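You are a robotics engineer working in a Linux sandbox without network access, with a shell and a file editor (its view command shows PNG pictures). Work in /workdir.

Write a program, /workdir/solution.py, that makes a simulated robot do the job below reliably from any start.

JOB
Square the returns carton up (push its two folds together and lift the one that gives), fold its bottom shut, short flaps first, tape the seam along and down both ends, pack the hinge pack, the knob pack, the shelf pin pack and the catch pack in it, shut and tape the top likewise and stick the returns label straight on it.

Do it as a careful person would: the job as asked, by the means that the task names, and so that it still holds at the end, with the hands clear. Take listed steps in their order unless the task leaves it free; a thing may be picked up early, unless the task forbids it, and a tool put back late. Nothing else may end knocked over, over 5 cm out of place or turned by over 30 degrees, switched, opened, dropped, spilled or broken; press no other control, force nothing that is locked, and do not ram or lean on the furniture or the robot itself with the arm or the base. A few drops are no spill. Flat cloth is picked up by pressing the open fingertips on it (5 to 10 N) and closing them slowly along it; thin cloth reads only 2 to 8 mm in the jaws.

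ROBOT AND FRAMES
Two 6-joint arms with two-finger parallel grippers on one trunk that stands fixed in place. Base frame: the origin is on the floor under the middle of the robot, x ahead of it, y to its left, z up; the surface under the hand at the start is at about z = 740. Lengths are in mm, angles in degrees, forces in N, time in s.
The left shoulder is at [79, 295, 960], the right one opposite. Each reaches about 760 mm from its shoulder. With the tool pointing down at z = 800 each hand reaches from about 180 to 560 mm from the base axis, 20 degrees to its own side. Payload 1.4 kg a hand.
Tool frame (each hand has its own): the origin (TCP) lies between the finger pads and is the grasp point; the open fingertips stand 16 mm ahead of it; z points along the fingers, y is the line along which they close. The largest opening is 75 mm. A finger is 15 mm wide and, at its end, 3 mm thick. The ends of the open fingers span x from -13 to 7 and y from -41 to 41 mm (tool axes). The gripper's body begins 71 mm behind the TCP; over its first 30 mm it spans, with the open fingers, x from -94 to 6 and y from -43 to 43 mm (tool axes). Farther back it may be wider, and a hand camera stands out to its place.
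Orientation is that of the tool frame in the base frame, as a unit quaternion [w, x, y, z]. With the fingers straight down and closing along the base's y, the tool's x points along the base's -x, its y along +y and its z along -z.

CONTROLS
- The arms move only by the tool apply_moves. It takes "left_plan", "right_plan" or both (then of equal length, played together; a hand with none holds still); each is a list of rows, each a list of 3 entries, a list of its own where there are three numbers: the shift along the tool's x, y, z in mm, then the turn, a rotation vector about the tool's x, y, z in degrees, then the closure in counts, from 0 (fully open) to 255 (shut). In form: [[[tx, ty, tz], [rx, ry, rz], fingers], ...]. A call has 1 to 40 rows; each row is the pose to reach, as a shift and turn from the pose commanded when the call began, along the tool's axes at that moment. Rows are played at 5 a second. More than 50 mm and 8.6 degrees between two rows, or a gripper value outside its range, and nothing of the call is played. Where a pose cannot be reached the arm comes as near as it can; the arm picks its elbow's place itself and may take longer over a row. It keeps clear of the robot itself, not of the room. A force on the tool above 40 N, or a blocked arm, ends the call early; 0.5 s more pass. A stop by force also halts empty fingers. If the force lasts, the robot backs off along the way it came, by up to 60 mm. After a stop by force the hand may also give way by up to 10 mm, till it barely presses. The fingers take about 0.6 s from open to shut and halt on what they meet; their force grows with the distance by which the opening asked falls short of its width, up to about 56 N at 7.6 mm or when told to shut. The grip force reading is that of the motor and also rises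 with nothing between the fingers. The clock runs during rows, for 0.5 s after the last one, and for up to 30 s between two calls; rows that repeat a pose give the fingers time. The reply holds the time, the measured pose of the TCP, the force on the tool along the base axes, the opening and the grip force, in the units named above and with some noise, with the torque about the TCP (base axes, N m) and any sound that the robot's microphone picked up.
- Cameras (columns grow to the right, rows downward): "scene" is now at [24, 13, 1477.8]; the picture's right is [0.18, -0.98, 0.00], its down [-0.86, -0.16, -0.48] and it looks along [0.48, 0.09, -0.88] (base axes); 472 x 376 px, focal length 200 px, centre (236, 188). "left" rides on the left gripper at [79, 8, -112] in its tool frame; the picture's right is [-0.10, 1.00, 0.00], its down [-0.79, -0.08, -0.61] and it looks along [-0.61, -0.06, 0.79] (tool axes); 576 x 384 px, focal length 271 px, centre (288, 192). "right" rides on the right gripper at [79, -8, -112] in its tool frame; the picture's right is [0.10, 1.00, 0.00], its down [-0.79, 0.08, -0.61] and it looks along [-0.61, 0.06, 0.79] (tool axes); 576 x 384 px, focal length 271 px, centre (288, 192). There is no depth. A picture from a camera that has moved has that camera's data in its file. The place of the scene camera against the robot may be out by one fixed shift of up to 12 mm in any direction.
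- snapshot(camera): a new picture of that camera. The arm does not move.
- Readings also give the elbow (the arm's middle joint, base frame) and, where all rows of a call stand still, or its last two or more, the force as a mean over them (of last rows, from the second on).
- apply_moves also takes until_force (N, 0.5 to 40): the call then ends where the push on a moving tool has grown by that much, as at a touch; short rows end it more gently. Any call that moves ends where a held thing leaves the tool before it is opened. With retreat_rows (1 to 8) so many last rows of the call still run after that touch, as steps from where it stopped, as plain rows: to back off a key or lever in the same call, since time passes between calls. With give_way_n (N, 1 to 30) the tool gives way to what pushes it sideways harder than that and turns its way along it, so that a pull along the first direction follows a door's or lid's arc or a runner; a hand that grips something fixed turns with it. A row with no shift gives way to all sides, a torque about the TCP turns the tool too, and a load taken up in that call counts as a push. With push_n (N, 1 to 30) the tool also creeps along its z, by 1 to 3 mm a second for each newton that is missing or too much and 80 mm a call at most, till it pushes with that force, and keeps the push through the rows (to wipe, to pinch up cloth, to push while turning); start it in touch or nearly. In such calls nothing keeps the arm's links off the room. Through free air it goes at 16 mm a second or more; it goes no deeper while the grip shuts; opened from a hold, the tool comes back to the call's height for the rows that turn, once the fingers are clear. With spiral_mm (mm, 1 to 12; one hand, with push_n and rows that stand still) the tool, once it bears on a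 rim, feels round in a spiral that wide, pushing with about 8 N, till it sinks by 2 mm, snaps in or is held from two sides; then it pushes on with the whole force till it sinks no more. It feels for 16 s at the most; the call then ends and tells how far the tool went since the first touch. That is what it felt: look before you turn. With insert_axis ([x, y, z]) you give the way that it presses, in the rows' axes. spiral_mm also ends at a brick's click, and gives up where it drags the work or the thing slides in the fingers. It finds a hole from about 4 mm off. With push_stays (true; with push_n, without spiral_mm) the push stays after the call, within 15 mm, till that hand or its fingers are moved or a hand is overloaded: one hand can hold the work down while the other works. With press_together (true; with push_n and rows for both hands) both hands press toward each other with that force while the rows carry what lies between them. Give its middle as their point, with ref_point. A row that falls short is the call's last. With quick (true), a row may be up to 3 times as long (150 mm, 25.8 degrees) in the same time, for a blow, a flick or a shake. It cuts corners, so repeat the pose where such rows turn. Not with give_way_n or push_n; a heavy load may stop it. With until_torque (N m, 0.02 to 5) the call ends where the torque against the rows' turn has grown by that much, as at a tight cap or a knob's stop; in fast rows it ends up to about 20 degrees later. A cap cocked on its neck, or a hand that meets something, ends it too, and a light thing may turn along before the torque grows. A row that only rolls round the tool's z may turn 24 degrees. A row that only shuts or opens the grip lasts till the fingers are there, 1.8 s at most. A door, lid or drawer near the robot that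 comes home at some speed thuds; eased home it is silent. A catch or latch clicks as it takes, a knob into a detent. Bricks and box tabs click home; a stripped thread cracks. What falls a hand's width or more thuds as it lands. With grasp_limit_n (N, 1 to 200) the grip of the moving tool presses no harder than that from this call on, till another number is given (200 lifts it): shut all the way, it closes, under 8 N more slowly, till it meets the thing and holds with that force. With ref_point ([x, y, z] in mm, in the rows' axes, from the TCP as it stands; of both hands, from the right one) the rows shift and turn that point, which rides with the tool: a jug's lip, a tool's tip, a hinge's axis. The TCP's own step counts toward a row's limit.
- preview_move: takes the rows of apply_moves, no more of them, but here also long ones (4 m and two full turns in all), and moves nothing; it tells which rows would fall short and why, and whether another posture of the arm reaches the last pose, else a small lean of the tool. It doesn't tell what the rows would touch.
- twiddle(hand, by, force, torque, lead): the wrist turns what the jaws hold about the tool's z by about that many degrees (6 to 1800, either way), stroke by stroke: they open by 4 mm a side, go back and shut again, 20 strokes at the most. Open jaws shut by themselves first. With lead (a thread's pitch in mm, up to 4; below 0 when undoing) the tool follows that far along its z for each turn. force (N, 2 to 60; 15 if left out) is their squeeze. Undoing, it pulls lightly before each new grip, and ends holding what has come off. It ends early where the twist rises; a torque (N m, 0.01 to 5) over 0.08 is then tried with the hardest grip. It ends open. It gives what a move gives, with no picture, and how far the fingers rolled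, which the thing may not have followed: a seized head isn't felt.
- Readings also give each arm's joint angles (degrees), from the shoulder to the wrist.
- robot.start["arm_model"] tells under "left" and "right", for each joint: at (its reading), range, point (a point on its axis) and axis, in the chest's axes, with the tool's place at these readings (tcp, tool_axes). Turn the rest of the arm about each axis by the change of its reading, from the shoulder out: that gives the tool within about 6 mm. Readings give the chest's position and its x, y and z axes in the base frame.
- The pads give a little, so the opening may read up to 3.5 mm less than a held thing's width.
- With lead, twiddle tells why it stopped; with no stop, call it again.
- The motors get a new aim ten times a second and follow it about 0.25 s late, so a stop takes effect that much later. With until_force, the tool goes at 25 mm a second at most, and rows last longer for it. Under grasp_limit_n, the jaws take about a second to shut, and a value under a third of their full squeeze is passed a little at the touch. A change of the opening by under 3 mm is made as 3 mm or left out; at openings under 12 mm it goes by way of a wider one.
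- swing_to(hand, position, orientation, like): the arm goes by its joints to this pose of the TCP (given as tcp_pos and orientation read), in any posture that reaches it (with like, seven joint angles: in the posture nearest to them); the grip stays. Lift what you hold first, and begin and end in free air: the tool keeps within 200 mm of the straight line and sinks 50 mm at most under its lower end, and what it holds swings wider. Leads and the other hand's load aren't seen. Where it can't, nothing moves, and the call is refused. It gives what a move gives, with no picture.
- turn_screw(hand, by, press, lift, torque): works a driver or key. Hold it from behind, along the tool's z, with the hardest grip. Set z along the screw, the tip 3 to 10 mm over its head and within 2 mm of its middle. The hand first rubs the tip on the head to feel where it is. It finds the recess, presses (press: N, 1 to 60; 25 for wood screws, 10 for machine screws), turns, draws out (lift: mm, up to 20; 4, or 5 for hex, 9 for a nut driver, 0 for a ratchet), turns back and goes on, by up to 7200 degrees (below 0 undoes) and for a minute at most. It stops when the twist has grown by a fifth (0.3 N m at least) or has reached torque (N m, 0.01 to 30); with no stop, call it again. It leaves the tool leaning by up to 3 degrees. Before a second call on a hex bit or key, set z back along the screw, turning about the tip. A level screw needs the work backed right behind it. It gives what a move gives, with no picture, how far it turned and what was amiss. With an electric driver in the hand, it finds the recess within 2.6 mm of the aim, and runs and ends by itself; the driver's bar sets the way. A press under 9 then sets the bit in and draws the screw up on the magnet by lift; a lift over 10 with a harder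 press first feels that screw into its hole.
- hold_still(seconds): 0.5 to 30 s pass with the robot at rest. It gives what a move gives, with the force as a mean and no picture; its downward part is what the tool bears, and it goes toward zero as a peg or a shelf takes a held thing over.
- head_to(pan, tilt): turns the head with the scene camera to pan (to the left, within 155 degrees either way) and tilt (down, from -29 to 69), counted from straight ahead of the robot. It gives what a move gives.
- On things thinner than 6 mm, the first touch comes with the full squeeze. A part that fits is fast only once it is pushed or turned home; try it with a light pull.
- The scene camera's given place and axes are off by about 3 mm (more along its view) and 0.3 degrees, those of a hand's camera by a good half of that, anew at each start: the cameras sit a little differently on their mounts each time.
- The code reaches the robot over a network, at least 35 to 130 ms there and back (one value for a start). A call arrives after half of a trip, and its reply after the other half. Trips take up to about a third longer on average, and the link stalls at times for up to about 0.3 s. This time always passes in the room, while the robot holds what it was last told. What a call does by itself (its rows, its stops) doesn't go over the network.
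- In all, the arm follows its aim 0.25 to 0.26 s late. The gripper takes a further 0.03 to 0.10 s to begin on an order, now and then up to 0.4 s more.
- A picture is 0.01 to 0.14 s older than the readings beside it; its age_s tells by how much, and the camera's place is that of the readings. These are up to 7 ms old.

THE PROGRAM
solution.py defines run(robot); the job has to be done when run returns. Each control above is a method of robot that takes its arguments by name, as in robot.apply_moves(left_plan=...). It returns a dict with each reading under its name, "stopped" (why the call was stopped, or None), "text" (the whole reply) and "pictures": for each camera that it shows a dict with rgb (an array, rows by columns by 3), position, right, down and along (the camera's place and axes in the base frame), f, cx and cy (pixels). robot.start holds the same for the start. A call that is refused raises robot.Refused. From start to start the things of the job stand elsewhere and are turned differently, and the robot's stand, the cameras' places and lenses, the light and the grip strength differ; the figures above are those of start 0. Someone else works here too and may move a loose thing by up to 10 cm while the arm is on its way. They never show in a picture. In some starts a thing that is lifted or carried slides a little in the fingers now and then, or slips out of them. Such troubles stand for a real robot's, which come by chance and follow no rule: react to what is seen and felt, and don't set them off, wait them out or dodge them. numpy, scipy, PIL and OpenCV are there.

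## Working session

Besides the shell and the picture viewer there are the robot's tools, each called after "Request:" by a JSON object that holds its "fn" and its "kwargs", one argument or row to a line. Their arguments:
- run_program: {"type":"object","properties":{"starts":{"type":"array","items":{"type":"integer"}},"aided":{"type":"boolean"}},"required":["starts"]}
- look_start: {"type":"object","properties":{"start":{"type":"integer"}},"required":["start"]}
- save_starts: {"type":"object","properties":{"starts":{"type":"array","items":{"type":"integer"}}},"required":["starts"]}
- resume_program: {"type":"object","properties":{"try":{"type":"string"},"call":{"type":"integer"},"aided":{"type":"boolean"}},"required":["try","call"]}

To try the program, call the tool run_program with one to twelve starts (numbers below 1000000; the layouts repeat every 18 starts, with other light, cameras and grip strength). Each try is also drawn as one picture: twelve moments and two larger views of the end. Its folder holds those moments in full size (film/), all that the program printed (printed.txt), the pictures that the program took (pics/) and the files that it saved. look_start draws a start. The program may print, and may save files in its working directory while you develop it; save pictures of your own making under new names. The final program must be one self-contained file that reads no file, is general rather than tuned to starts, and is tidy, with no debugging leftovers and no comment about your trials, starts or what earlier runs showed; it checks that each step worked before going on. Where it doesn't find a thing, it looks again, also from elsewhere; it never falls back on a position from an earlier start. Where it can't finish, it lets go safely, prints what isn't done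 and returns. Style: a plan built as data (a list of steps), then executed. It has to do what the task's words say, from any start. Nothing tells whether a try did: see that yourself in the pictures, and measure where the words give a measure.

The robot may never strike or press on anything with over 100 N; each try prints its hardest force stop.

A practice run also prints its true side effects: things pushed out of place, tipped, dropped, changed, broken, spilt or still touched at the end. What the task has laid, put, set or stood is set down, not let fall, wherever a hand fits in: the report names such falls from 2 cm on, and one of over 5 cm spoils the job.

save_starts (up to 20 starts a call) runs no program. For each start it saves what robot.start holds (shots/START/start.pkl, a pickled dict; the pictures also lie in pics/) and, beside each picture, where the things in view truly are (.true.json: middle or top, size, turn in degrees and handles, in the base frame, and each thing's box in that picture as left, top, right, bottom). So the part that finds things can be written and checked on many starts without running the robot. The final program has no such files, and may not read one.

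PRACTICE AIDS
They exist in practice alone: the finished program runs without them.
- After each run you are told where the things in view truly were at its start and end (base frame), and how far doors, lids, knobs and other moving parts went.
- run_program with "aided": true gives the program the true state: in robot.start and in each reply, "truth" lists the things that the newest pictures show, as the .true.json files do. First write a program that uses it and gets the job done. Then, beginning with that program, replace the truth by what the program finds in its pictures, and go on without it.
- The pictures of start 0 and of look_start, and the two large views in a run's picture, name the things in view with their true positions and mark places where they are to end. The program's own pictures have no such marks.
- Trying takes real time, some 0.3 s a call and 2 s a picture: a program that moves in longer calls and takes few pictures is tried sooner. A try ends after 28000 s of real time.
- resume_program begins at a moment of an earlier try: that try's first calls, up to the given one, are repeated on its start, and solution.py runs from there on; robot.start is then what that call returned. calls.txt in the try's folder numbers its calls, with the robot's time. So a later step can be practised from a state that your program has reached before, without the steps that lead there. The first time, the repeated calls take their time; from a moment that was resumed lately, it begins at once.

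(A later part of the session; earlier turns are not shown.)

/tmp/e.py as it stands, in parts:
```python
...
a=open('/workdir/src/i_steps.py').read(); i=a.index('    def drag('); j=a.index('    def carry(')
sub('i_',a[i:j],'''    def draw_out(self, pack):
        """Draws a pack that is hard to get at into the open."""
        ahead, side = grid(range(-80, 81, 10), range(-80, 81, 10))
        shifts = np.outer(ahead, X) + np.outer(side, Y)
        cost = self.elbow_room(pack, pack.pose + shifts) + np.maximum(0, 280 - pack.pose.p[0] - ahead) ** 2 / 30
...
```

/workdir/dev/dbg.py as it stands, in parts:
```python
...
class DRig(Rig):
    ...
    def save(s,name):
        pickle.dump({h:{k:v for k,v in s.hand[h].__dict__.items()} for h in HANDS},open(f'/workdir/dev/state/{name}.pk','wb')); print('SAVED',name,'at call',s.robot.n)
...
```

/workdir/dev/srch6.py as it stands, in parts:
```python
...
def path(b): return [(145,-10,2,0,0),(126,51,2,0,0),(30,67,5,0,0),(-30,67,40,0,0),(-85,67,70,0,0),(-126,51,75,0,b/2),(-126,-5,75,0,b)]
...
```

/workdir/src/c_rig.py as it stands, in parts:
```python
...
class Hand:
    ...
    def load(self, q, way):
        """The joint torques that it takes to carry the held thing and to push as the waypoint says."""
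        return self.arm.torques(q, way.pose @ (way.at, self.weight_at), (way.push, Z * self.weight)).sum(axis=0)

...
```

Request:
{"fn": "run_program", "kwargs": {
  "starts": [108,109,110,111,112,113]
}}

```text
start 108: the program ran to its end; ended at 1252 s after 689 calls; force stops 0; side effects: none; picture: runs/141_start108/film.png
truly, at the start (base frame, mm): returns carton middle [394.0, -98.0, 742.0], turned -74.0 degrees; hinge pack middle [396.0, 376.0, 760.0], turned -41.0 degrees; returns carton inside top [349.0, -111.0, 823.0], turned -74.0 degrees; knob pack middle [369.0, 116.0, 759.0], turned -6.0 degrees; shelf pin pack middle [284.0, 226.0, 755.0], turned -34.0 degrees; catch pack middle [513.0, 266.0, 757.0], turned 178.0 degrees; returns label middle [460.0, 149.0, 815.0], turned -90.0 degrees; returns carton left bottom flap middle [300.0, -93.0, 748.0], turned to 0.0 degrees (shut 90.0, open 0.0); label feeder middle [486.0, 149.0, 777.0], turned -90.0 degrees; returns carton front bottom flap middle [304.0, -123.0, 742.0], turned to 0.0 degrees (shut 90.0, open 0.0); returns carton left wall middle [386.0, -69.0, 748.0], turned to 2.0 degrees (shut 90.0, open 0.0); returns carton left top flap middle [472.0, -44.0, 748.0], turned to 0.0 degrees (shut 90.0, open 0.0); returns carton front top flap middle [484.0, -72.0, 742.0], turned to 0.0 degrees (shut 90.0, open 0.0); returns carton back bottom flap middle [348.0, -277.0, 751.0], turned to 0.0 degrees (shut 90.0, open 0.0); returns carton back wall middle [438.0, -251.0, 751.0], turned to 178.0 degrees (shut 90.0, open 0.0); returns carton back top flap middle [528.0, -226.0, 751.0], turned to 0.0 degrees (shut 90.0, open 0.0)
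truly, at the end (base frame, mm): returns carton middle [520.0, -141.0, 795.0], turned -85.0 degrees; returns label middle [400.0, -152.0, 850.0], turned -176.0 degrees
truly, parts that move: returns carton left bottom flap turns from 90 (shut) to 0 (open) degrees: 0 at the start, 0 to 144.7 on the way, 89.7 at the end; returns carton front bottom flap turns from 90 (shut) to 0 (open) degrees: 0 at the start, -6.6 to 90.3 on the way, 90 at the end; returns carton left wall turns from 90 (shut) to 0 (open) degrees: 2 at the start, 2 to 135 on the way, 89.6 at the end; returns carton left top flap turns from 90 (shut) to 0 (open) degrees: 0 at the start, -0.3 to 135.7 on the way, 90 at the end; returns carton front top flap turns from 90 (shut) to 0 (open) degrees: 0 at the start, -11.5 to 90.3 on the way, 90.2 at the end; returns carton back bottom flap turns from 90 (shut) to 0 (open) degrees: 0 at the start, -16 to 90.3 on the way, 90 at the end; returns carton back wall turns from 90 (shut) to 0 (open) degrees: 178 at the start, 45 to 178 on the way, 90.4 at the end; returns carton back top flap turns from 90 (shut) to 0 (open) degrees: 0 at the start, 0 to 90.3 on the way, 90.3 at the end
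The job is done.

start 109: the program ran to its end; ended at 1233 s after 694 calls; force stops 0; side effects: none; picture: runs/141_start109/film.png
truly, at the start (base frame, mm): returns carton middle [297.0, -224.0, 742.0], turned -53.0 degrees; hinge pack middle [470.0, 201.0, 760.0], turned -104.0 degrees; returns carton inside top [259.0, -252.0, 823.0], turned -53.0 degrees; knob pack middle [254.0, 265.0, 759.0], turned -139.0 degrees; shelf pin pack middle [241.0, 73.0, 755.0], turned -28.0 degrees; catch pack middle [359.0, 131.0, 757.0], turned 85.0 degrees; returns label middle [464.0, 65.0, 815.0], turned -94.0 degrees; returns carton left wall middle [279.0, -200.0, 748.0], turned to 2.0 degrees (shut 90.0, open 0.0); returns carton left top flap middle [351.0, -146.0, 748.0], turned to 0.0 degrees (shut 90.0, open 0.0); returns carton front top flap middle [372.0, -168.0, 742.0], turned to 0.0 degrees (shut 90.0, open 0.0); returns carton left bottom flap middle [207.0, -254.0, 748.0], turned to 0.0 degrees (shut 90.0, open 0.0); returns carton front bottom flap middle [222.0, -280.0, 742.0], turned to 0.0 degrees (shut 90.0, open 0.0); returns carton back wall middle [392.0, -353.0, 751.0], turned to 178.0 degrees (shut 90.0, open 0.0); label feeder middle [490.0, 63.0, 777.0], turned -94.0 degrees; returns carton back top flap middle [468.0, -296.0, 751.0], turned to 0.0 degrees (shut 90.0, open 0.0); returns carton back bottom flap middle [317.0, -409.0, 751.0], turned to 0.0 degrees (shut 90.0, open 0.0)
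truly, at the end (base frame, mm): returns label middle [389.0, -198.0, 850.0], turned -174.0 degrees
truly, parts that move: returns carton left wall turns from 90 (shut) to 0 (open) degrees: 2 at the start, 2 to 135 on the way, 89.8 at the end; returns carton left top flap turns from 90 (shut) to 0 (open) degrees: 0 at the start, -0.7 to 135.7 on the way, 90 at the end; returns carton front top flap turns from 90 (shut) to 0 (open) degrees: 0 at the start, -11.8 to 90.3 on the way, 90.2 at the end; returns carton left bottom flap turns from 90 (shut) to 0 (open) degrees: 0 at the start, -1.9 to 133.6 on the way, 89.8 at the end; returns carton front bottom flap turns from 90 (shut) to 0 (open) degrees: 0 at the start, -11 to 90.3 on the way, 90 at the end; returns carton back wall turns from 90 (shut) to 0 (open) degrees: 178 at the start, 45 to 178 on the way, 90.2 at the end; returns carton back top flap turns from 90 (shut) to 0 (open) degrees: 0 at the start, -1.3 to 90.3 on the way, 90.3 at the end; returns carton back bottom flap turns from 90 (shut) to 0 (open) degrees: 0 at the start, -20.2 to 90.3 on the way, 90 at the end
pack the catch pack: a move was cut short: stopped in row 6 (right hand): the held thing left the tool; the commanded pose is now the measured one
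The job is done.

start 110: the program ran to its end; ended at 1245 s after 714 calls; force stops 0; side effects: none; picture: runs/141_start110/film.png
truly, at the start (base frame, mm): returns carton middle [317.0, -121.0, 742.0], turned -78.0 degrees; hinge pack middle [292.0, 101.0, 760.0], turned 43.0 degrees; returns carton inside top [271.0, -131.0, 823.0], turned -78.0 degrees; knob pack middle [449.0, 262.0, 759.0], turned 63.0 degrees; shelf pin pack middle [414.0, 52.0, 755.0], turned 5.0 degrees; catch pack middle [286.0, 283.0, 757.0], turned -163.0 degrees; returns label middle [544.0, 117.0, 815.0], turned -101.0 degrees; returns carton left wall middle [311.0, -92.0, 748.0], turned to 2.0 degrees (shut 90.0, open 0.0); returns carton left bottom flap middle [223.0, -111.0, 748.0], turned to 0.0 degrees (shut 90.0, open 0.0); returns carton front bottom flap middle [226.0, -141.0, 742.0], turned to 0.0 degrees (shut 90.0, open 0.0); returns carton left top flap middle [399.0, -73.0, 748.0], turned to 0.0 degrees (shut 90.0, open 0.0); returns carton front top flap middle [409.0, -102.0, 742.0], turned to 0.0 degrees (shut 90.0, open 0.0); returns carton back wall middle [351.0, -278.0, 751.0], turned to 178.0 degrees (shut 90.0, open 0.0); returns carton back bottom flap middle [259.0, -298.0, 751.0], turned to 0.0 degrees (shut 90.0, open 0.0); returns carton back top flap middle [443.0, -258.0, 751.0], turned to 0.0 degrees (shut 90.0, open 0.0); label feeder middle [570.0, 112.0, 777.0], turned -101.0 degrees
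truly, at the end (base frame, mm): returns carton middle [523.0, -163.0, 795.0], turned -89.0 degrees; returns label middle [402.0, -163.0, 850.0], turned -178.0 degrees
truly, parts that move: returns carton left wall turns from 90 (shut) to 0 (open) degrees: 2 at the start, 2 to 135 on the way, 89.6 at the end; returns carton left bottom flap turns from 90 (shut) to 0 (open) degrees: 0 at the start, 0 to 134.4 on the way, 89.8 at the end; returns carton front bottom flap turns from 90 (shut) to 0 (open) degrees: 0 at the start, -6.9 to 90.3 on the way, 90 at the end; returns carton left top flap turns from 90 (shut) to 0 (open) degrees: 0 at the start, -0.8 to 134.3 on the way, 90 at the end; returns carton front top flap turns from 90 (shut) to 0 (open) degrees: 0 at the start, -17.2 to 90.3 on the way, 90.2 at the end; returns carton back wall turns from 90 (shut) to 0 (open) degrees: 178 at the start, 45 to 178 on the way, 90.4 at the end; returns carton back bottom flap turns from 90 (shut) to 0 (open) degrees: 0 at the start, -20.4 to 90.3 on the way, 90 at the end; returns carton back top flap turns from 90 (shut) to 0 (open) degrees: 0 at the start, -0.7 to 90.3 on the way, 90.3 at the end
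The job is done.

start 111: the program ran to its end; ended at 1300 s after 706 calls; force stops 0; side effects: none; picture: runs/141_start111/film.png
truly, at the start (base frame, mm): returns carton middle [341.0, -226.0, 742.0], turned -96.0 degrees; hinge pack middle [286.0, -1.0, 760.0], turned -114.0 degrees; returns carton inside top [294.0, -221.0, 823.0], turned -96.0 degrees; knob pack middle [285.0, 108.0, 759.0], turned -19.0 degrees; shelf pin pack middle [421.0, -38.0, 755.0], turned 47.0 degrees; catch pack middle [370.0, 233.0, 757.0], turned 30.0 degrees; returns label middle [526.0, 142.0, 815.0], turned -126.0 degrees; returns carton left wall middle [344.0, -196.0, 748.0], turned to 2.0 degrees (shut 90.0, open 0.0); returns carton left top flap middle [434.0, -205.0, 748.0], turned to 0.0 degrees (shut 90.0, open 0.0); returns carton front top flap middle [434.0, -235.0, 742.0], turned to 0.0 degrees (shut 90.0, open 0.0); returns carton left bottom flap middle [255.0, -187.0, 748.0], turned to 0.0 degrees (shut 90.0, open 0.0); returns carton front bottom flap middle [248.0, -217.0, 742.0], turned to 0.0 degrees (shut 90.0, open 0.0); returns carton back wall middle [325.0, -385.0, 751.0], turned to 178.0 degrees (shut 90.0, open 0.0); returns carton back top flap middle [418.0, -395.0, 751.0], turned to 0.0 degrees (shut 90.0, open 0.0); returns carton back bottom flap middle [232.0, -376.0, 751.0], turned to 0.0 degrees (shut 90.0, open 0.0); carton leaflet middle [633.0, -206.0, 873.0], turned -91.0 degrees
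truly, at the end (base frame, mm): returns carton middle [481.0, -164.0, 795.0], turned -90.0 degrees; returns label middle [356.0, -165.0, 850.0], turned 180.0 degrees
truly, parts that move: returns carton left wall turns from 90 (shut) to 0 (open) degrees: 2 at the start, 2 to 135 on the way, 89.8 at the end; returns carton left top flap turns from 90 (shut) to 0 (open) degrees: 0 at the start, -0.1 to 135.8 on the way, 89.9 at the end; returns carton front top flap turns from 90 (shut) to 0 (open) degrees: 0 at the start, -17.7 to 90.3 on the way, 90.2 at the end; returns carton left bottom flap turns from 90 (shut) to 0 (open) degrees: 0 at the start, -2.6 to 148.3 on the way, 89.8 at the end; returns carton front bottom flap turns from 90 (shut) to 0 (open) degrees: 0 at the start, -12.3 to 90.3 on the way, 90.1 at the end; returns carton back wall turns from 90 (shut) to 0 (open) degrees: 178 at the start, 45 to 178 on the way, 90.2 at the end; returns carton back top flap turns from 90 (shut) to 0 (open) degrees: 0 at the start, -0.9 to 90.3 on the way, 90.2 at the end; returns carton back bottom flap turns from 90 (shut) to 0 (open) degrees: 0 at the start, -20.7 to 90.3 on the way, 90 at the end
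pack the hinge pack: the hinge pack has moved
The job is done.

start 112: the program ran to its end; ended at 1325 s after 714 calls; force stops 0; side effects: none; picture: runs/141_start112/film.png
truly, at the start (base frame, mm): returns carton middle [526.0, -109.0, 742.0], turned -93.0 degrees; hinge pack middle [397.0, 83.0, 760.0], turned 61.0 degrees; returns carton inside top [478.0, -107.0, 823.0], turned -93.0 degrees; knob pack middle [472.0, 331.0, 759.0], turned -10.0 degrees; shelf pin pack middle [349.0, 289.0, 755.0], turned 90.0 degrees; catch pack middle [453.0, 193.0, 757.0], turned -103.0 degrees; returns label middle [582.0, 180.0, 815.0], turned -66.0 degrees; returns carton front bottom flap middle [432.0, -104.0, 742.0], turned to 0.0 degrees (shut 90.0, open 0.0); returns carton left bottom flap middle [437.0, -74.0, 748.0], turned to 0.0 degrees (shut 90.0, open 0.0); returns carton back bottom flap middle [423.0, -264.0, 751.0], turned to 0.0 degrees (shut 90.0, open 0.0); returns carton left wall middle [527.0, -79.0, 748.0], turned to 2.0 degrees (shut 90.0, open 0.0); returns carton back wall middle [517.0, -269.0, 751.0], turned to 178.0 degrees (shut 90.0, open 0.0); label feeder middle [606.0, 191.0, 777.0], turned -66.0 degrees; returns carton left top flap middle [617.0, -84.0, 748.0], turned to 0.0 degrees (shut 90.0, open 0.0); returns carton front top flap middle [619.0, -114.0, 742.0], turned to 0.0 degrees (shut 90.0, open 0.0); returns carton back top flap middle [611.0, -274.0, 751.0], turned to 0.0 degrees (shut 90.0, open 0.0)
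truly, at the end (base frame, mm): returns carton middle [532.0, -145.0, 795.0], turned -87.0 degrees; returns label middle [408.0, -150.0, 850.0], turned -177.0 degrees
truly, parts that move: returns carton front bottom flap turns from 90 (shut) to 0 (open) degrees: 0 at the start, -3.1 to 90.3 on the way, 90 at the end; returns carton left bottom flap turns from 90 (shut) to 0 (open) degrees: 0 at the start, 0 to 141.7 on the way, 89.7 at the end; returns carton back bottom flap turns from 90 (shut) to 0 (open) degrees: 0 at the start, -11.1 to 90.3 on the way, 90 at the end; returns carton left wall turns from 90 (shut) to 0 (open) degrees: 2 at the start, 2 to 135 on the way, 89.9 at the end; returns carton back wall turns from 90 (shut) to 0 (open) degrees: 178 at the start, 45 to 178 on the way, 90.1 at the end; returns carton left top flap turns from 90 (shut) to 0 (open) degrees: 0 at the start, 0 to 134.2 on the way, 90 at the end; returns carton front top flap turns from 90 (shut) to 0 (open) degrees: 0 at the start, -17.8 to 90.3 on the way, 90.2 at the end; returns carton back top flap turns from 90 (shut) to 0 (open) degrees: 0 at the start, 0 to 90.3 on the way, 90.3 at the end
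pack the shelf pin pack: a move was cut short: stopped in row 8 (right hand): the held thing left the tool; the commanded pose is now the measured one
pack the catch pack: a move was cut short: stopped in row 7 (left hand): the held thing left the tool; the commanded pose is now the measured one
The job is done.

start 113: the program ran to its end; ended at 1313 s after 732 calls; force stops 0; side effects: none; picture: runs/141_start113/film.png
truly, at the start (base frame, mm): returns carton middle [393.0, -97.0, 742.0], turned -90.0 degrees; hinge pack middle [292.0, 218.0, 760.0], turned 31.0 degrees; returns carton inside top [346.0, -97.0, 823.0], turned -90.0 degrees; knob pack middle [344.0, 339.0, 759.0], turned 170.0 degrees; shelf pin pack middle [500.0, 291.0, 755.0], turned 85.0 degrees; catch pack middle [422.0, 123.0, 757.0], turned 173.0 degrees; returns label middle [558.0, 144.0, 815.0], turned -94.0 degrees; returns carton left bottom flap middle [304.0, -67.0, 748.0], turned to 0.0 degrees (shut 90.0, open 0.0); returns carton front bottom flap middle [300.0, -97.0, 742.0], turned to 0.0 degrees (shut 90.0, open 0.0); returns carton left wall middle [394.0, -67.0, 748.0], turned to 2.0 degrees (shut 90.0, open 0.0); returns carton back bottom flap middle [299.0, -257.0, 751.0], turned to 0.0 degrees (shut 90.0, open 0.0); returns carton left top flap middle [483.0, -67.0, 748.0], turned to 0.0 degrees (shut 90.0, open 0.0); returns carton back wall middle [393.0, -257.0, 751.0], turned to 178.0 degrees (shut 90.0, open 0.0); returns carton front top flap middle [487.0, -97.0, 742.0], turned to 0.0 degrees (shut 90.0, open 0.0); returns carton back top flap middle [487.0, -257.0, 751.0], turned to 0.0 degrees (shut 90.0, open 0.0); label feeder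 middle [583.0, 142.0, 777.0], turned -94.0 degrees
truly, at the end (base frame, mm): returns carton middle [522.0, -144.0, 795.0], turned -85.0 degrees; returns label middle [400.0, -155.0, 850.0], turned -175.0 degrees
truly, parts that move: returns carton left bottom flap turns from 90 (shut) to 0 (open) degrees: 0 at the start, 0 to 144.3 on the way, 89.8 at the end; returns carton front bottom flap turns from 90 (shut) to 0 (open) degrees: 0 at the start, -8.2 to 90.3 on the way, 90.1 at the end; returns carton left wall turns from 90 (shut) to 0 (open) degrees: 2 at the start, 2 to 135 on the way, 89.9 at the end; returns carton back bottom flap turns from 90 (shut) to 0 (open) degrees: 0 at the start, -19.8 to 90.3 on the way, 90 at the end; returns carton left top flap turns from 90 (shut) to 0 (open) degrees: 0 at the start, -11.4 to 135.7 on the way, 90 at the end; returns carton back wall turns from 90 (shut) to 0 (open) degrees: 178 at the start, 45 to 178 on the way, 90.1 at the end; returns carton front top flap turns from 90 (shut) to 0 (open) degrees: 0 at the start, -17.3 to 90.3 on the way, 90.2 at the end; returns carton back top flap turns from 90 (shut) to 0 (open) degrees: 0 at the start, 0 to 90.3 on the way, 90.3 at the end
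tape the bottom: a move was cut short: stopped in row 12 (right hand): the held thing left the tool; the commanded pose is now the measured one
pack the catch pack: a move was cut short: stopped in row 4 (left hand): the held thing left the tool; the commanded pose is now the measured one
The job is done.
```

```bash
cd /workdir; python3 - <<'E'
from PIL import Image
import glob
fs=sorted(glob.glob('runs/141_*/film.png')); print(fs)
ims=[Image.open(f) for f in fs]; print(ims[0].size)
W,H=ims[0].size
out=Image.new('RGB',(1280,1200))
for k,im in enumerate(ims[:3]): out.paste(im.crop((0,600,W,H)),(0,400*k))
out.save('/tmp/a.png')
for k,im in enumerate(ims[3:]): out.paste(im.crop((0,600,W,H)),(0,400*k))
out.save('/tmp/b.png')
E
ls runs/141_start108 runs/141_start108/pics | head -20; ls runs/141_start108/pics | wc -l
```

```text
['runs/141_start108/film.png', 'runs/141_start109/film.png', 'runs/141_start110/film.png', 'runs/141_start111/film.png', 'runs/141_start112/film.png', 'runs/141_start113/film.png']
(1280, 1000)
runs/141_start108:
calls.txt
film
film.png
pics
printed.txt
solution.py

runs/141_start108/pics:
000_left.json
000_left.png
000_right.json
000_right.png
000_scene.json
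000_scene.png
005_left.json
005_left.png
008_left.json
008_left.png
010_left.json
566
```

View /tmp/a.png

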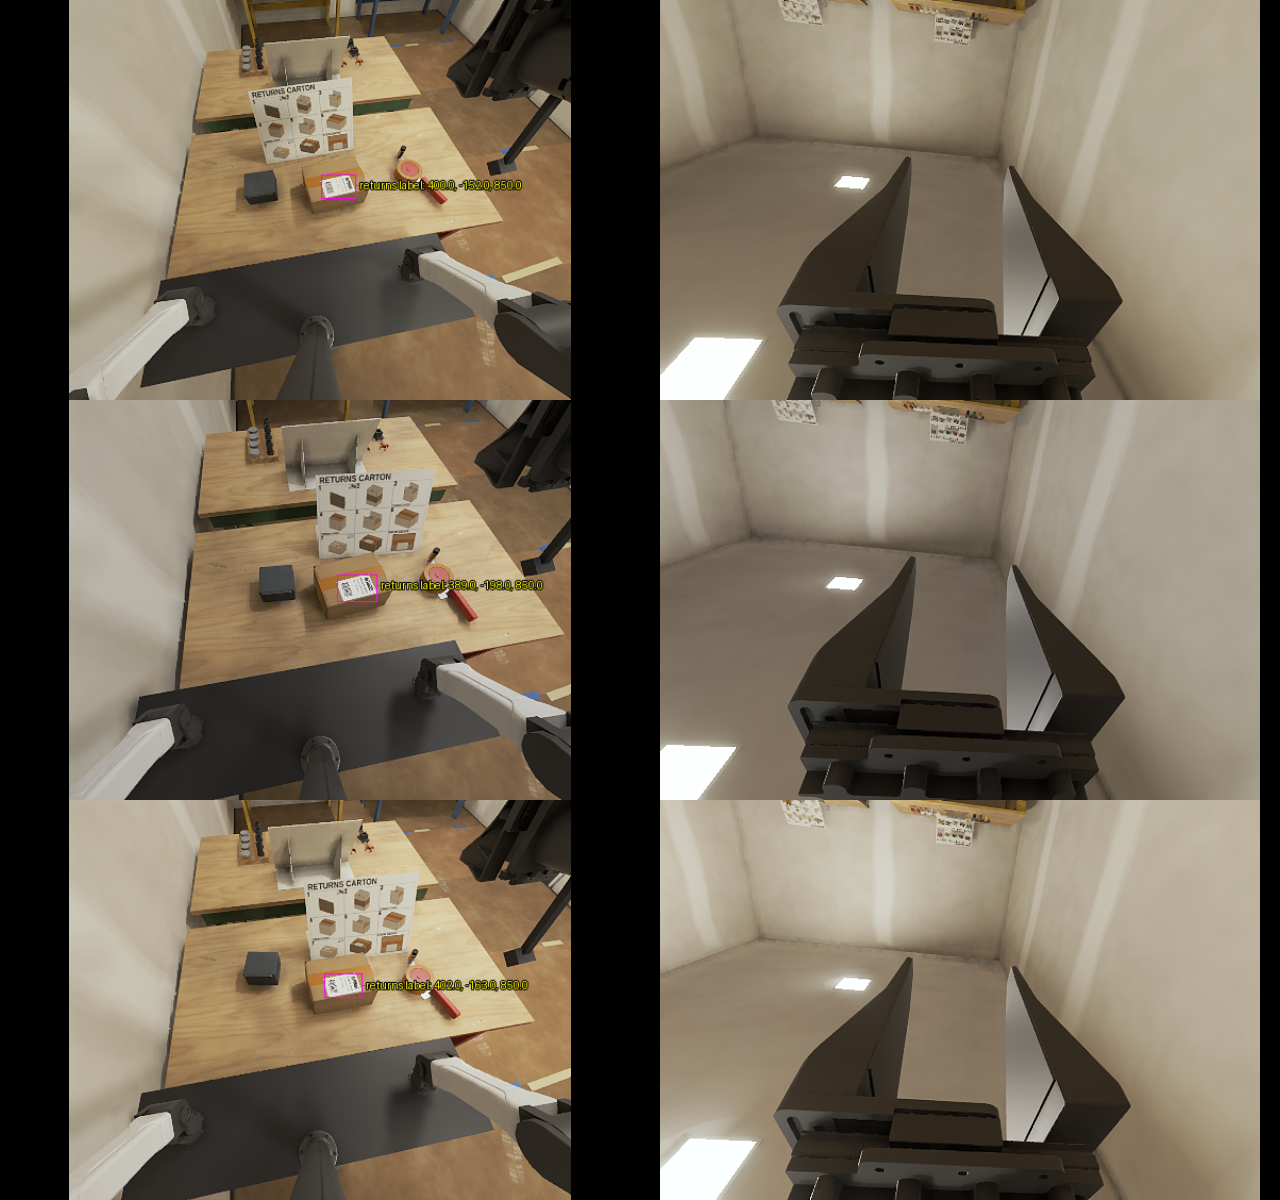

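View /tmp/b.png

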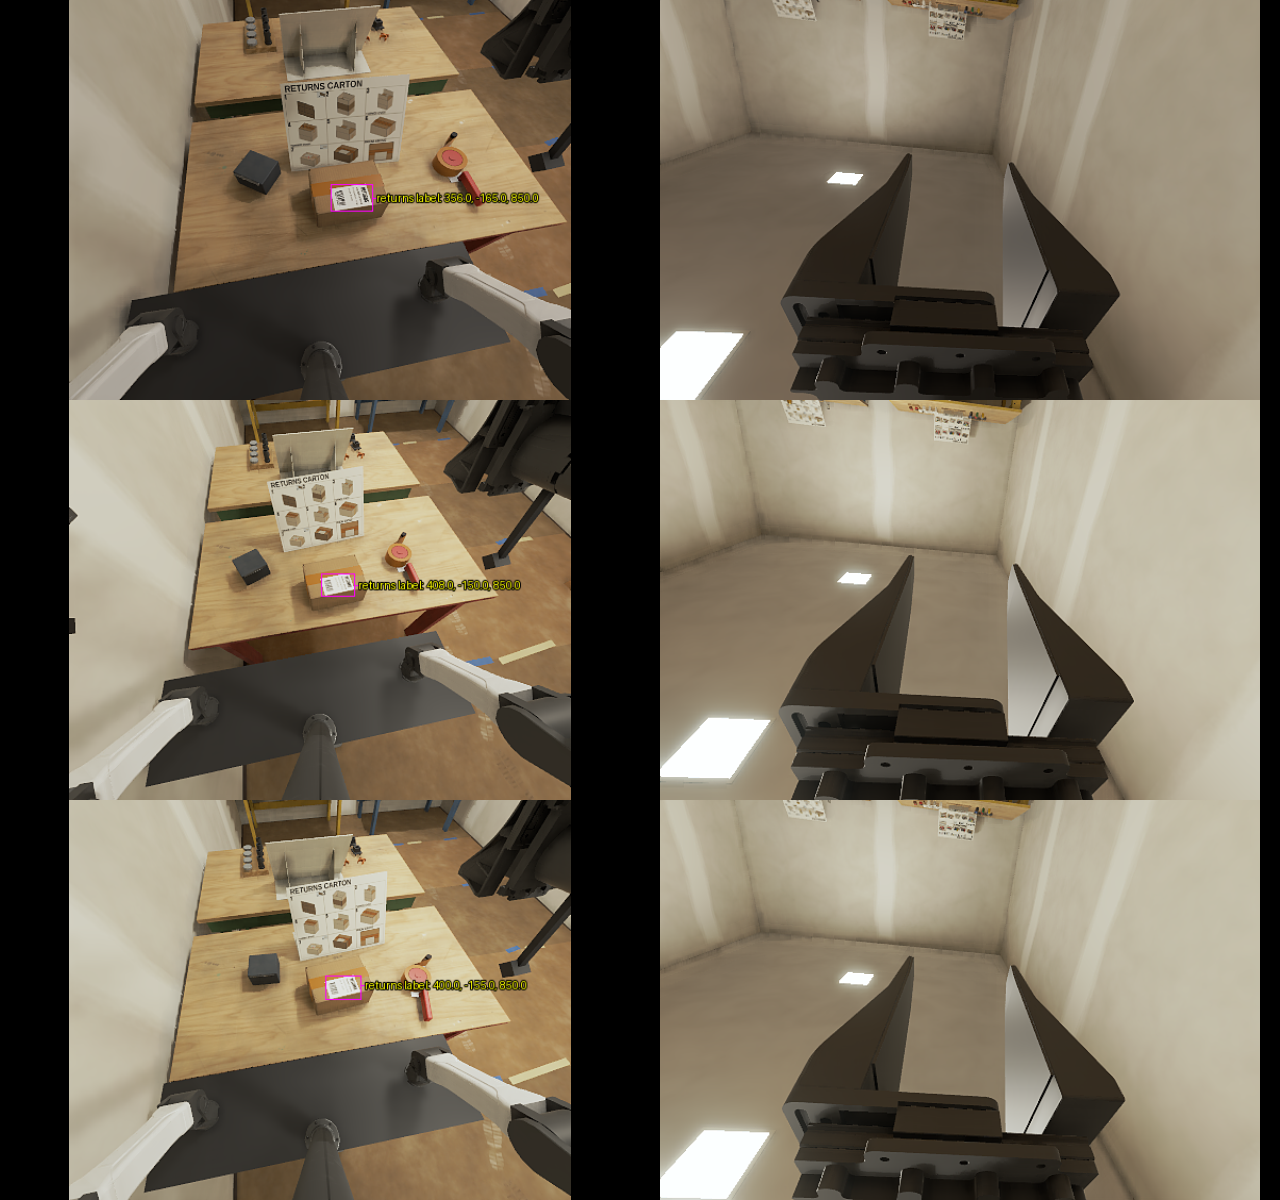

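```bash
cd /workdir; grep -n "def bare_of_tape" -A32 src/h_look.py; cat runs/141_start108/pics/005_left.json; ls runs/141_start108/pics | grep png | tr '\n' ' ' | sed 's/.png//g; s/_scene/s/g; s/_left/l/g; s/_right/r/g'; ls dev
```

```text
202:    def bare_of_tape(self):
203-        """The parts of the carton's upper seam and end walls on which no tape is seen."""
204-        carton, across = self.carton, np.outer((-9, -3, 3, 9, -58, -46, 46, 58), Y)
205-
206-        def covered(picture, stations):
207-            colours, shown = picture.colours(carton.pose @ (stations[:, None] + across))
208-            red = np.ma.array(colours[..., 1], mask=~shown).reshape(-1, 2, 4)
209-            tape, card = np.ma.median(red, axis=2).filled(0).T
210-            return (tape - card > 0.06) & (red.count(axis=2) >= 3).all(axis=1)
211-
212-        bare = []
213-        for name, stations, out, hand in (("seam", line((-100, 0, 55), (100, 0, 55), 11), Z, self.left),
214-                                          ("left end", line((-114, 0, 42), (-114, 0, 22), 3), -X, self.left),
215-                                          ("right end", line((114, 0, 42), (114, 0, 22), 3), X, self.right)):
216-            seen = covered(self.picture("scene"), stations) if out is Z else np.zeros(len(stations), bool)
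217-            for steep in (0.8, 0.4):
218-                if not seen.all():
219-                    seen |= covered(self.peek(carton.pose @ stations.mean(axis=0), -carton.pose.R @ (out + Z * steep),
220-                                              (200, 250, 300), [hand]), stations)
221-            bare += [name] * int((~seen).sum() > 1)
222-        return bare
223-
224-    def confirm(self, thing, *poses):
225-        """The poses, which were planned for the thing, adjusted to where it is now."""
226-        before, parts = thing.pose, thing.parts
227-        change = self.look(thing)
228-        shift, turn = before.distance(thing.pose)
229-        if shift > 12 or turn > 8 or thing.parts is not parts:
230-            raise Moved(f"the {thing.name} has moved")
231-        return [change @ pose for pose in poses]
232-
233-    def check_grip(self, hand, least=0):
234-        """Finds how the held thing sits in the jaws. Returns its slip in mm and degrees, unless that is under least."""
{"position": [165.5, 66.5, 981.4], "right": [0.2138, 0.7652, 0.6072], "down": [0.4987, -0.6199, 0.6057], "along": [0.84, 0.1734, -0.5142], "f": 270.6, "cx": 288.0, "cy": 192.0, "age_s": 0.031}000l 000r 000s 005l 008l 010l 013l 015l 018l 020l 024r 027r 029r 033r 036r 038r 041r 043s 046s 047r 052s 053r 055s 056r 062s 063r 064s 068s 069l 070r 077s 078l 079r 083s 084l 085r 109s 110l 111r 116s 117l 127s 128l 134s 135l 136r 142s 143l 144r 145s 146l 147r 151s 152l 153r 161s 162l 163r 164s 165l 166r 169s 170r 183s 184l 185s 186l 188s 189l 197s 198l 199s 200l 203s 204l 205r 211s 212l 213r 214s 215l 216r 219s 220r 224s 225r 227s 228l 232s 233l 234s 235l 236r 246s 247r 256s 257r 271s 272r 279s 280s 282l 285r 288s 289l 290r 294s 296s 298s 300s 302s 304s 306s 308s 310s 312s 314s 315l 316r 320s 321l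 330s 331l 333s 334l 338s 339l 341s 342l 347s 348l 351s 352r 356s 357r 359s 360r 361s 362r 367s 368r 371s 372l 376s 377l 379s 380l 385s 386l 389s 390r 394s 395r 397s 398r 399s 400r 405s 406r 409s 410l 414s 415l 417s 418l 423s 424l 427s 428r 432s 433r 435s 436r 437s 438r 443s 444r 447s 448l 452s 453l 455s 456l 460s 461l 463s 464l 469s 470l 473s 474r 478s 479r 481s 482r 483s 484r 489s 490r 494s 495l 496r 503s 504l 505r 508s 509l 510r 516s 517l 518r 519s 520l 521r 525s 526l 527r 535s 536l 537r 538s 539l 540r 543s 544r 556s 557l 558s 559l 561s 562l 570s 571l 572s 573l 576s 577l 578r 584s 585l 586r 587s 588l 589r 592s 593r 597s 598r 600s 601l 605s 606l 607s 608l 609r 620s 621r 630s 631r 644s 645r 652s 653s 655l 659r 660s 661s 663s 664l 669s 671s 672l 673r 695s 696s 698s 699r 703s 704r 706s 707r 712s 713r __pycache__
arms.py
ba.py
ba1.py
ba2.py
base0.py
calall.py
core.py
crop.py
dbg.py
design.py
dg.py
dry.py
ed.py
f.py
fitarm.py
fitfk.py
fitk.py
gunm.py
gunmap.py
hyp.py
lay.py
lib1.py
lk.py
m.py
mos.py
orth18.py
outl.py
packs.py
park.py
reg.py
rp.py
shape.py
sq.py
srch1.py
srch2.py
srch3.py
srch4.py
srch5.py
srch6.py
st.py
state
stt.py
sv.py
t_turn.py
tails.py
tips.py
tmp1.py
top.py
tr.py
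two.py
why.py
z.py
```

```bash
cd /workdir; cat > vf <<'E'
#!/usr/bin/env python3
# vf RUN... : per try, the tape inspection pictures (bottom, top) and the packed carton -> /tmp/a.png
import sys,glob,os,json
from PIL import Image,ImageDraw
rows=[]
for d in [d for a in sys.argv[1:] for d in sorted(glob.glob(f'/workdir/runs/{a}*'))]:
    P={int(os.path.basename(f)[:3] if os.path.basename(f)[3]=='_' else os.path.basename(f)[:4]):f for f in sorted(glob.glob(d+'/pics/*.png'))}
    cam=lambda n:P[n].split('_')[-1][0] if n in P else None
    lone=[n for n in sorted(P) if n>150 and cam(n) in 'lr' and cam(n-1) is None]
    pairs=[(a,b) for a,b in zip(lone,lone[1:]) if cam(a)=='l' and cam(b)=='r' and b-a<8]
    out=[]
    for a,b in pairs[:1]+pairs[-1:]:
        s=max(n for n in P if n<a and cam(n)=='s'); out+=[s,a,b]
    # packed: the first two-hand look after the last pack
    trip=[n for n in sorted(P) if cam(n)=='s' and cam(n+1)=='l' and cam(n+2)=='r' and pairs and pairs[0][1]+90<n<pairs[-1][0]]
    out.insert(3,trip[0] if trip else out[0])
    rows.append((d,[(n,P[n]) for n in out]))
w,h=228,190
im=Image.new('RGB',(7*w,h*len(rows)))
for j,(d,r) in enumerate(rows):
    for i,(n,f) in enumerate(r):
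        p=Image.open(f).convert('RGB')
        if 'scene' in f:
            import numpy as np
            J=json.load(open(f[:-3]+'json')); v=np.array((420,-160,860.))-J['position']; z=v@J['along']
            u,t=J['cx']+J['f']*(v@J['right'])/z,J['cy']+J['f']*(v@J['down'])/z; p=p.crop((int(u-66),int(t-55),int(u+66),int(t+55)))
        else: p=p.crop((60,0,520,384))
        im.paste(p.resize((w,h),Image.LANCZOS),(i*w,j*h)); ImageDraw.Draw(im).text((i*w+3,j*h+3),(d.split('_')[-1]+' ' if i==0 else '')+str(n),fill='yellow')
im.save('/tmp/a.png')
E
chmod +x vf; ./vf 141
```

```text
(no output)
```

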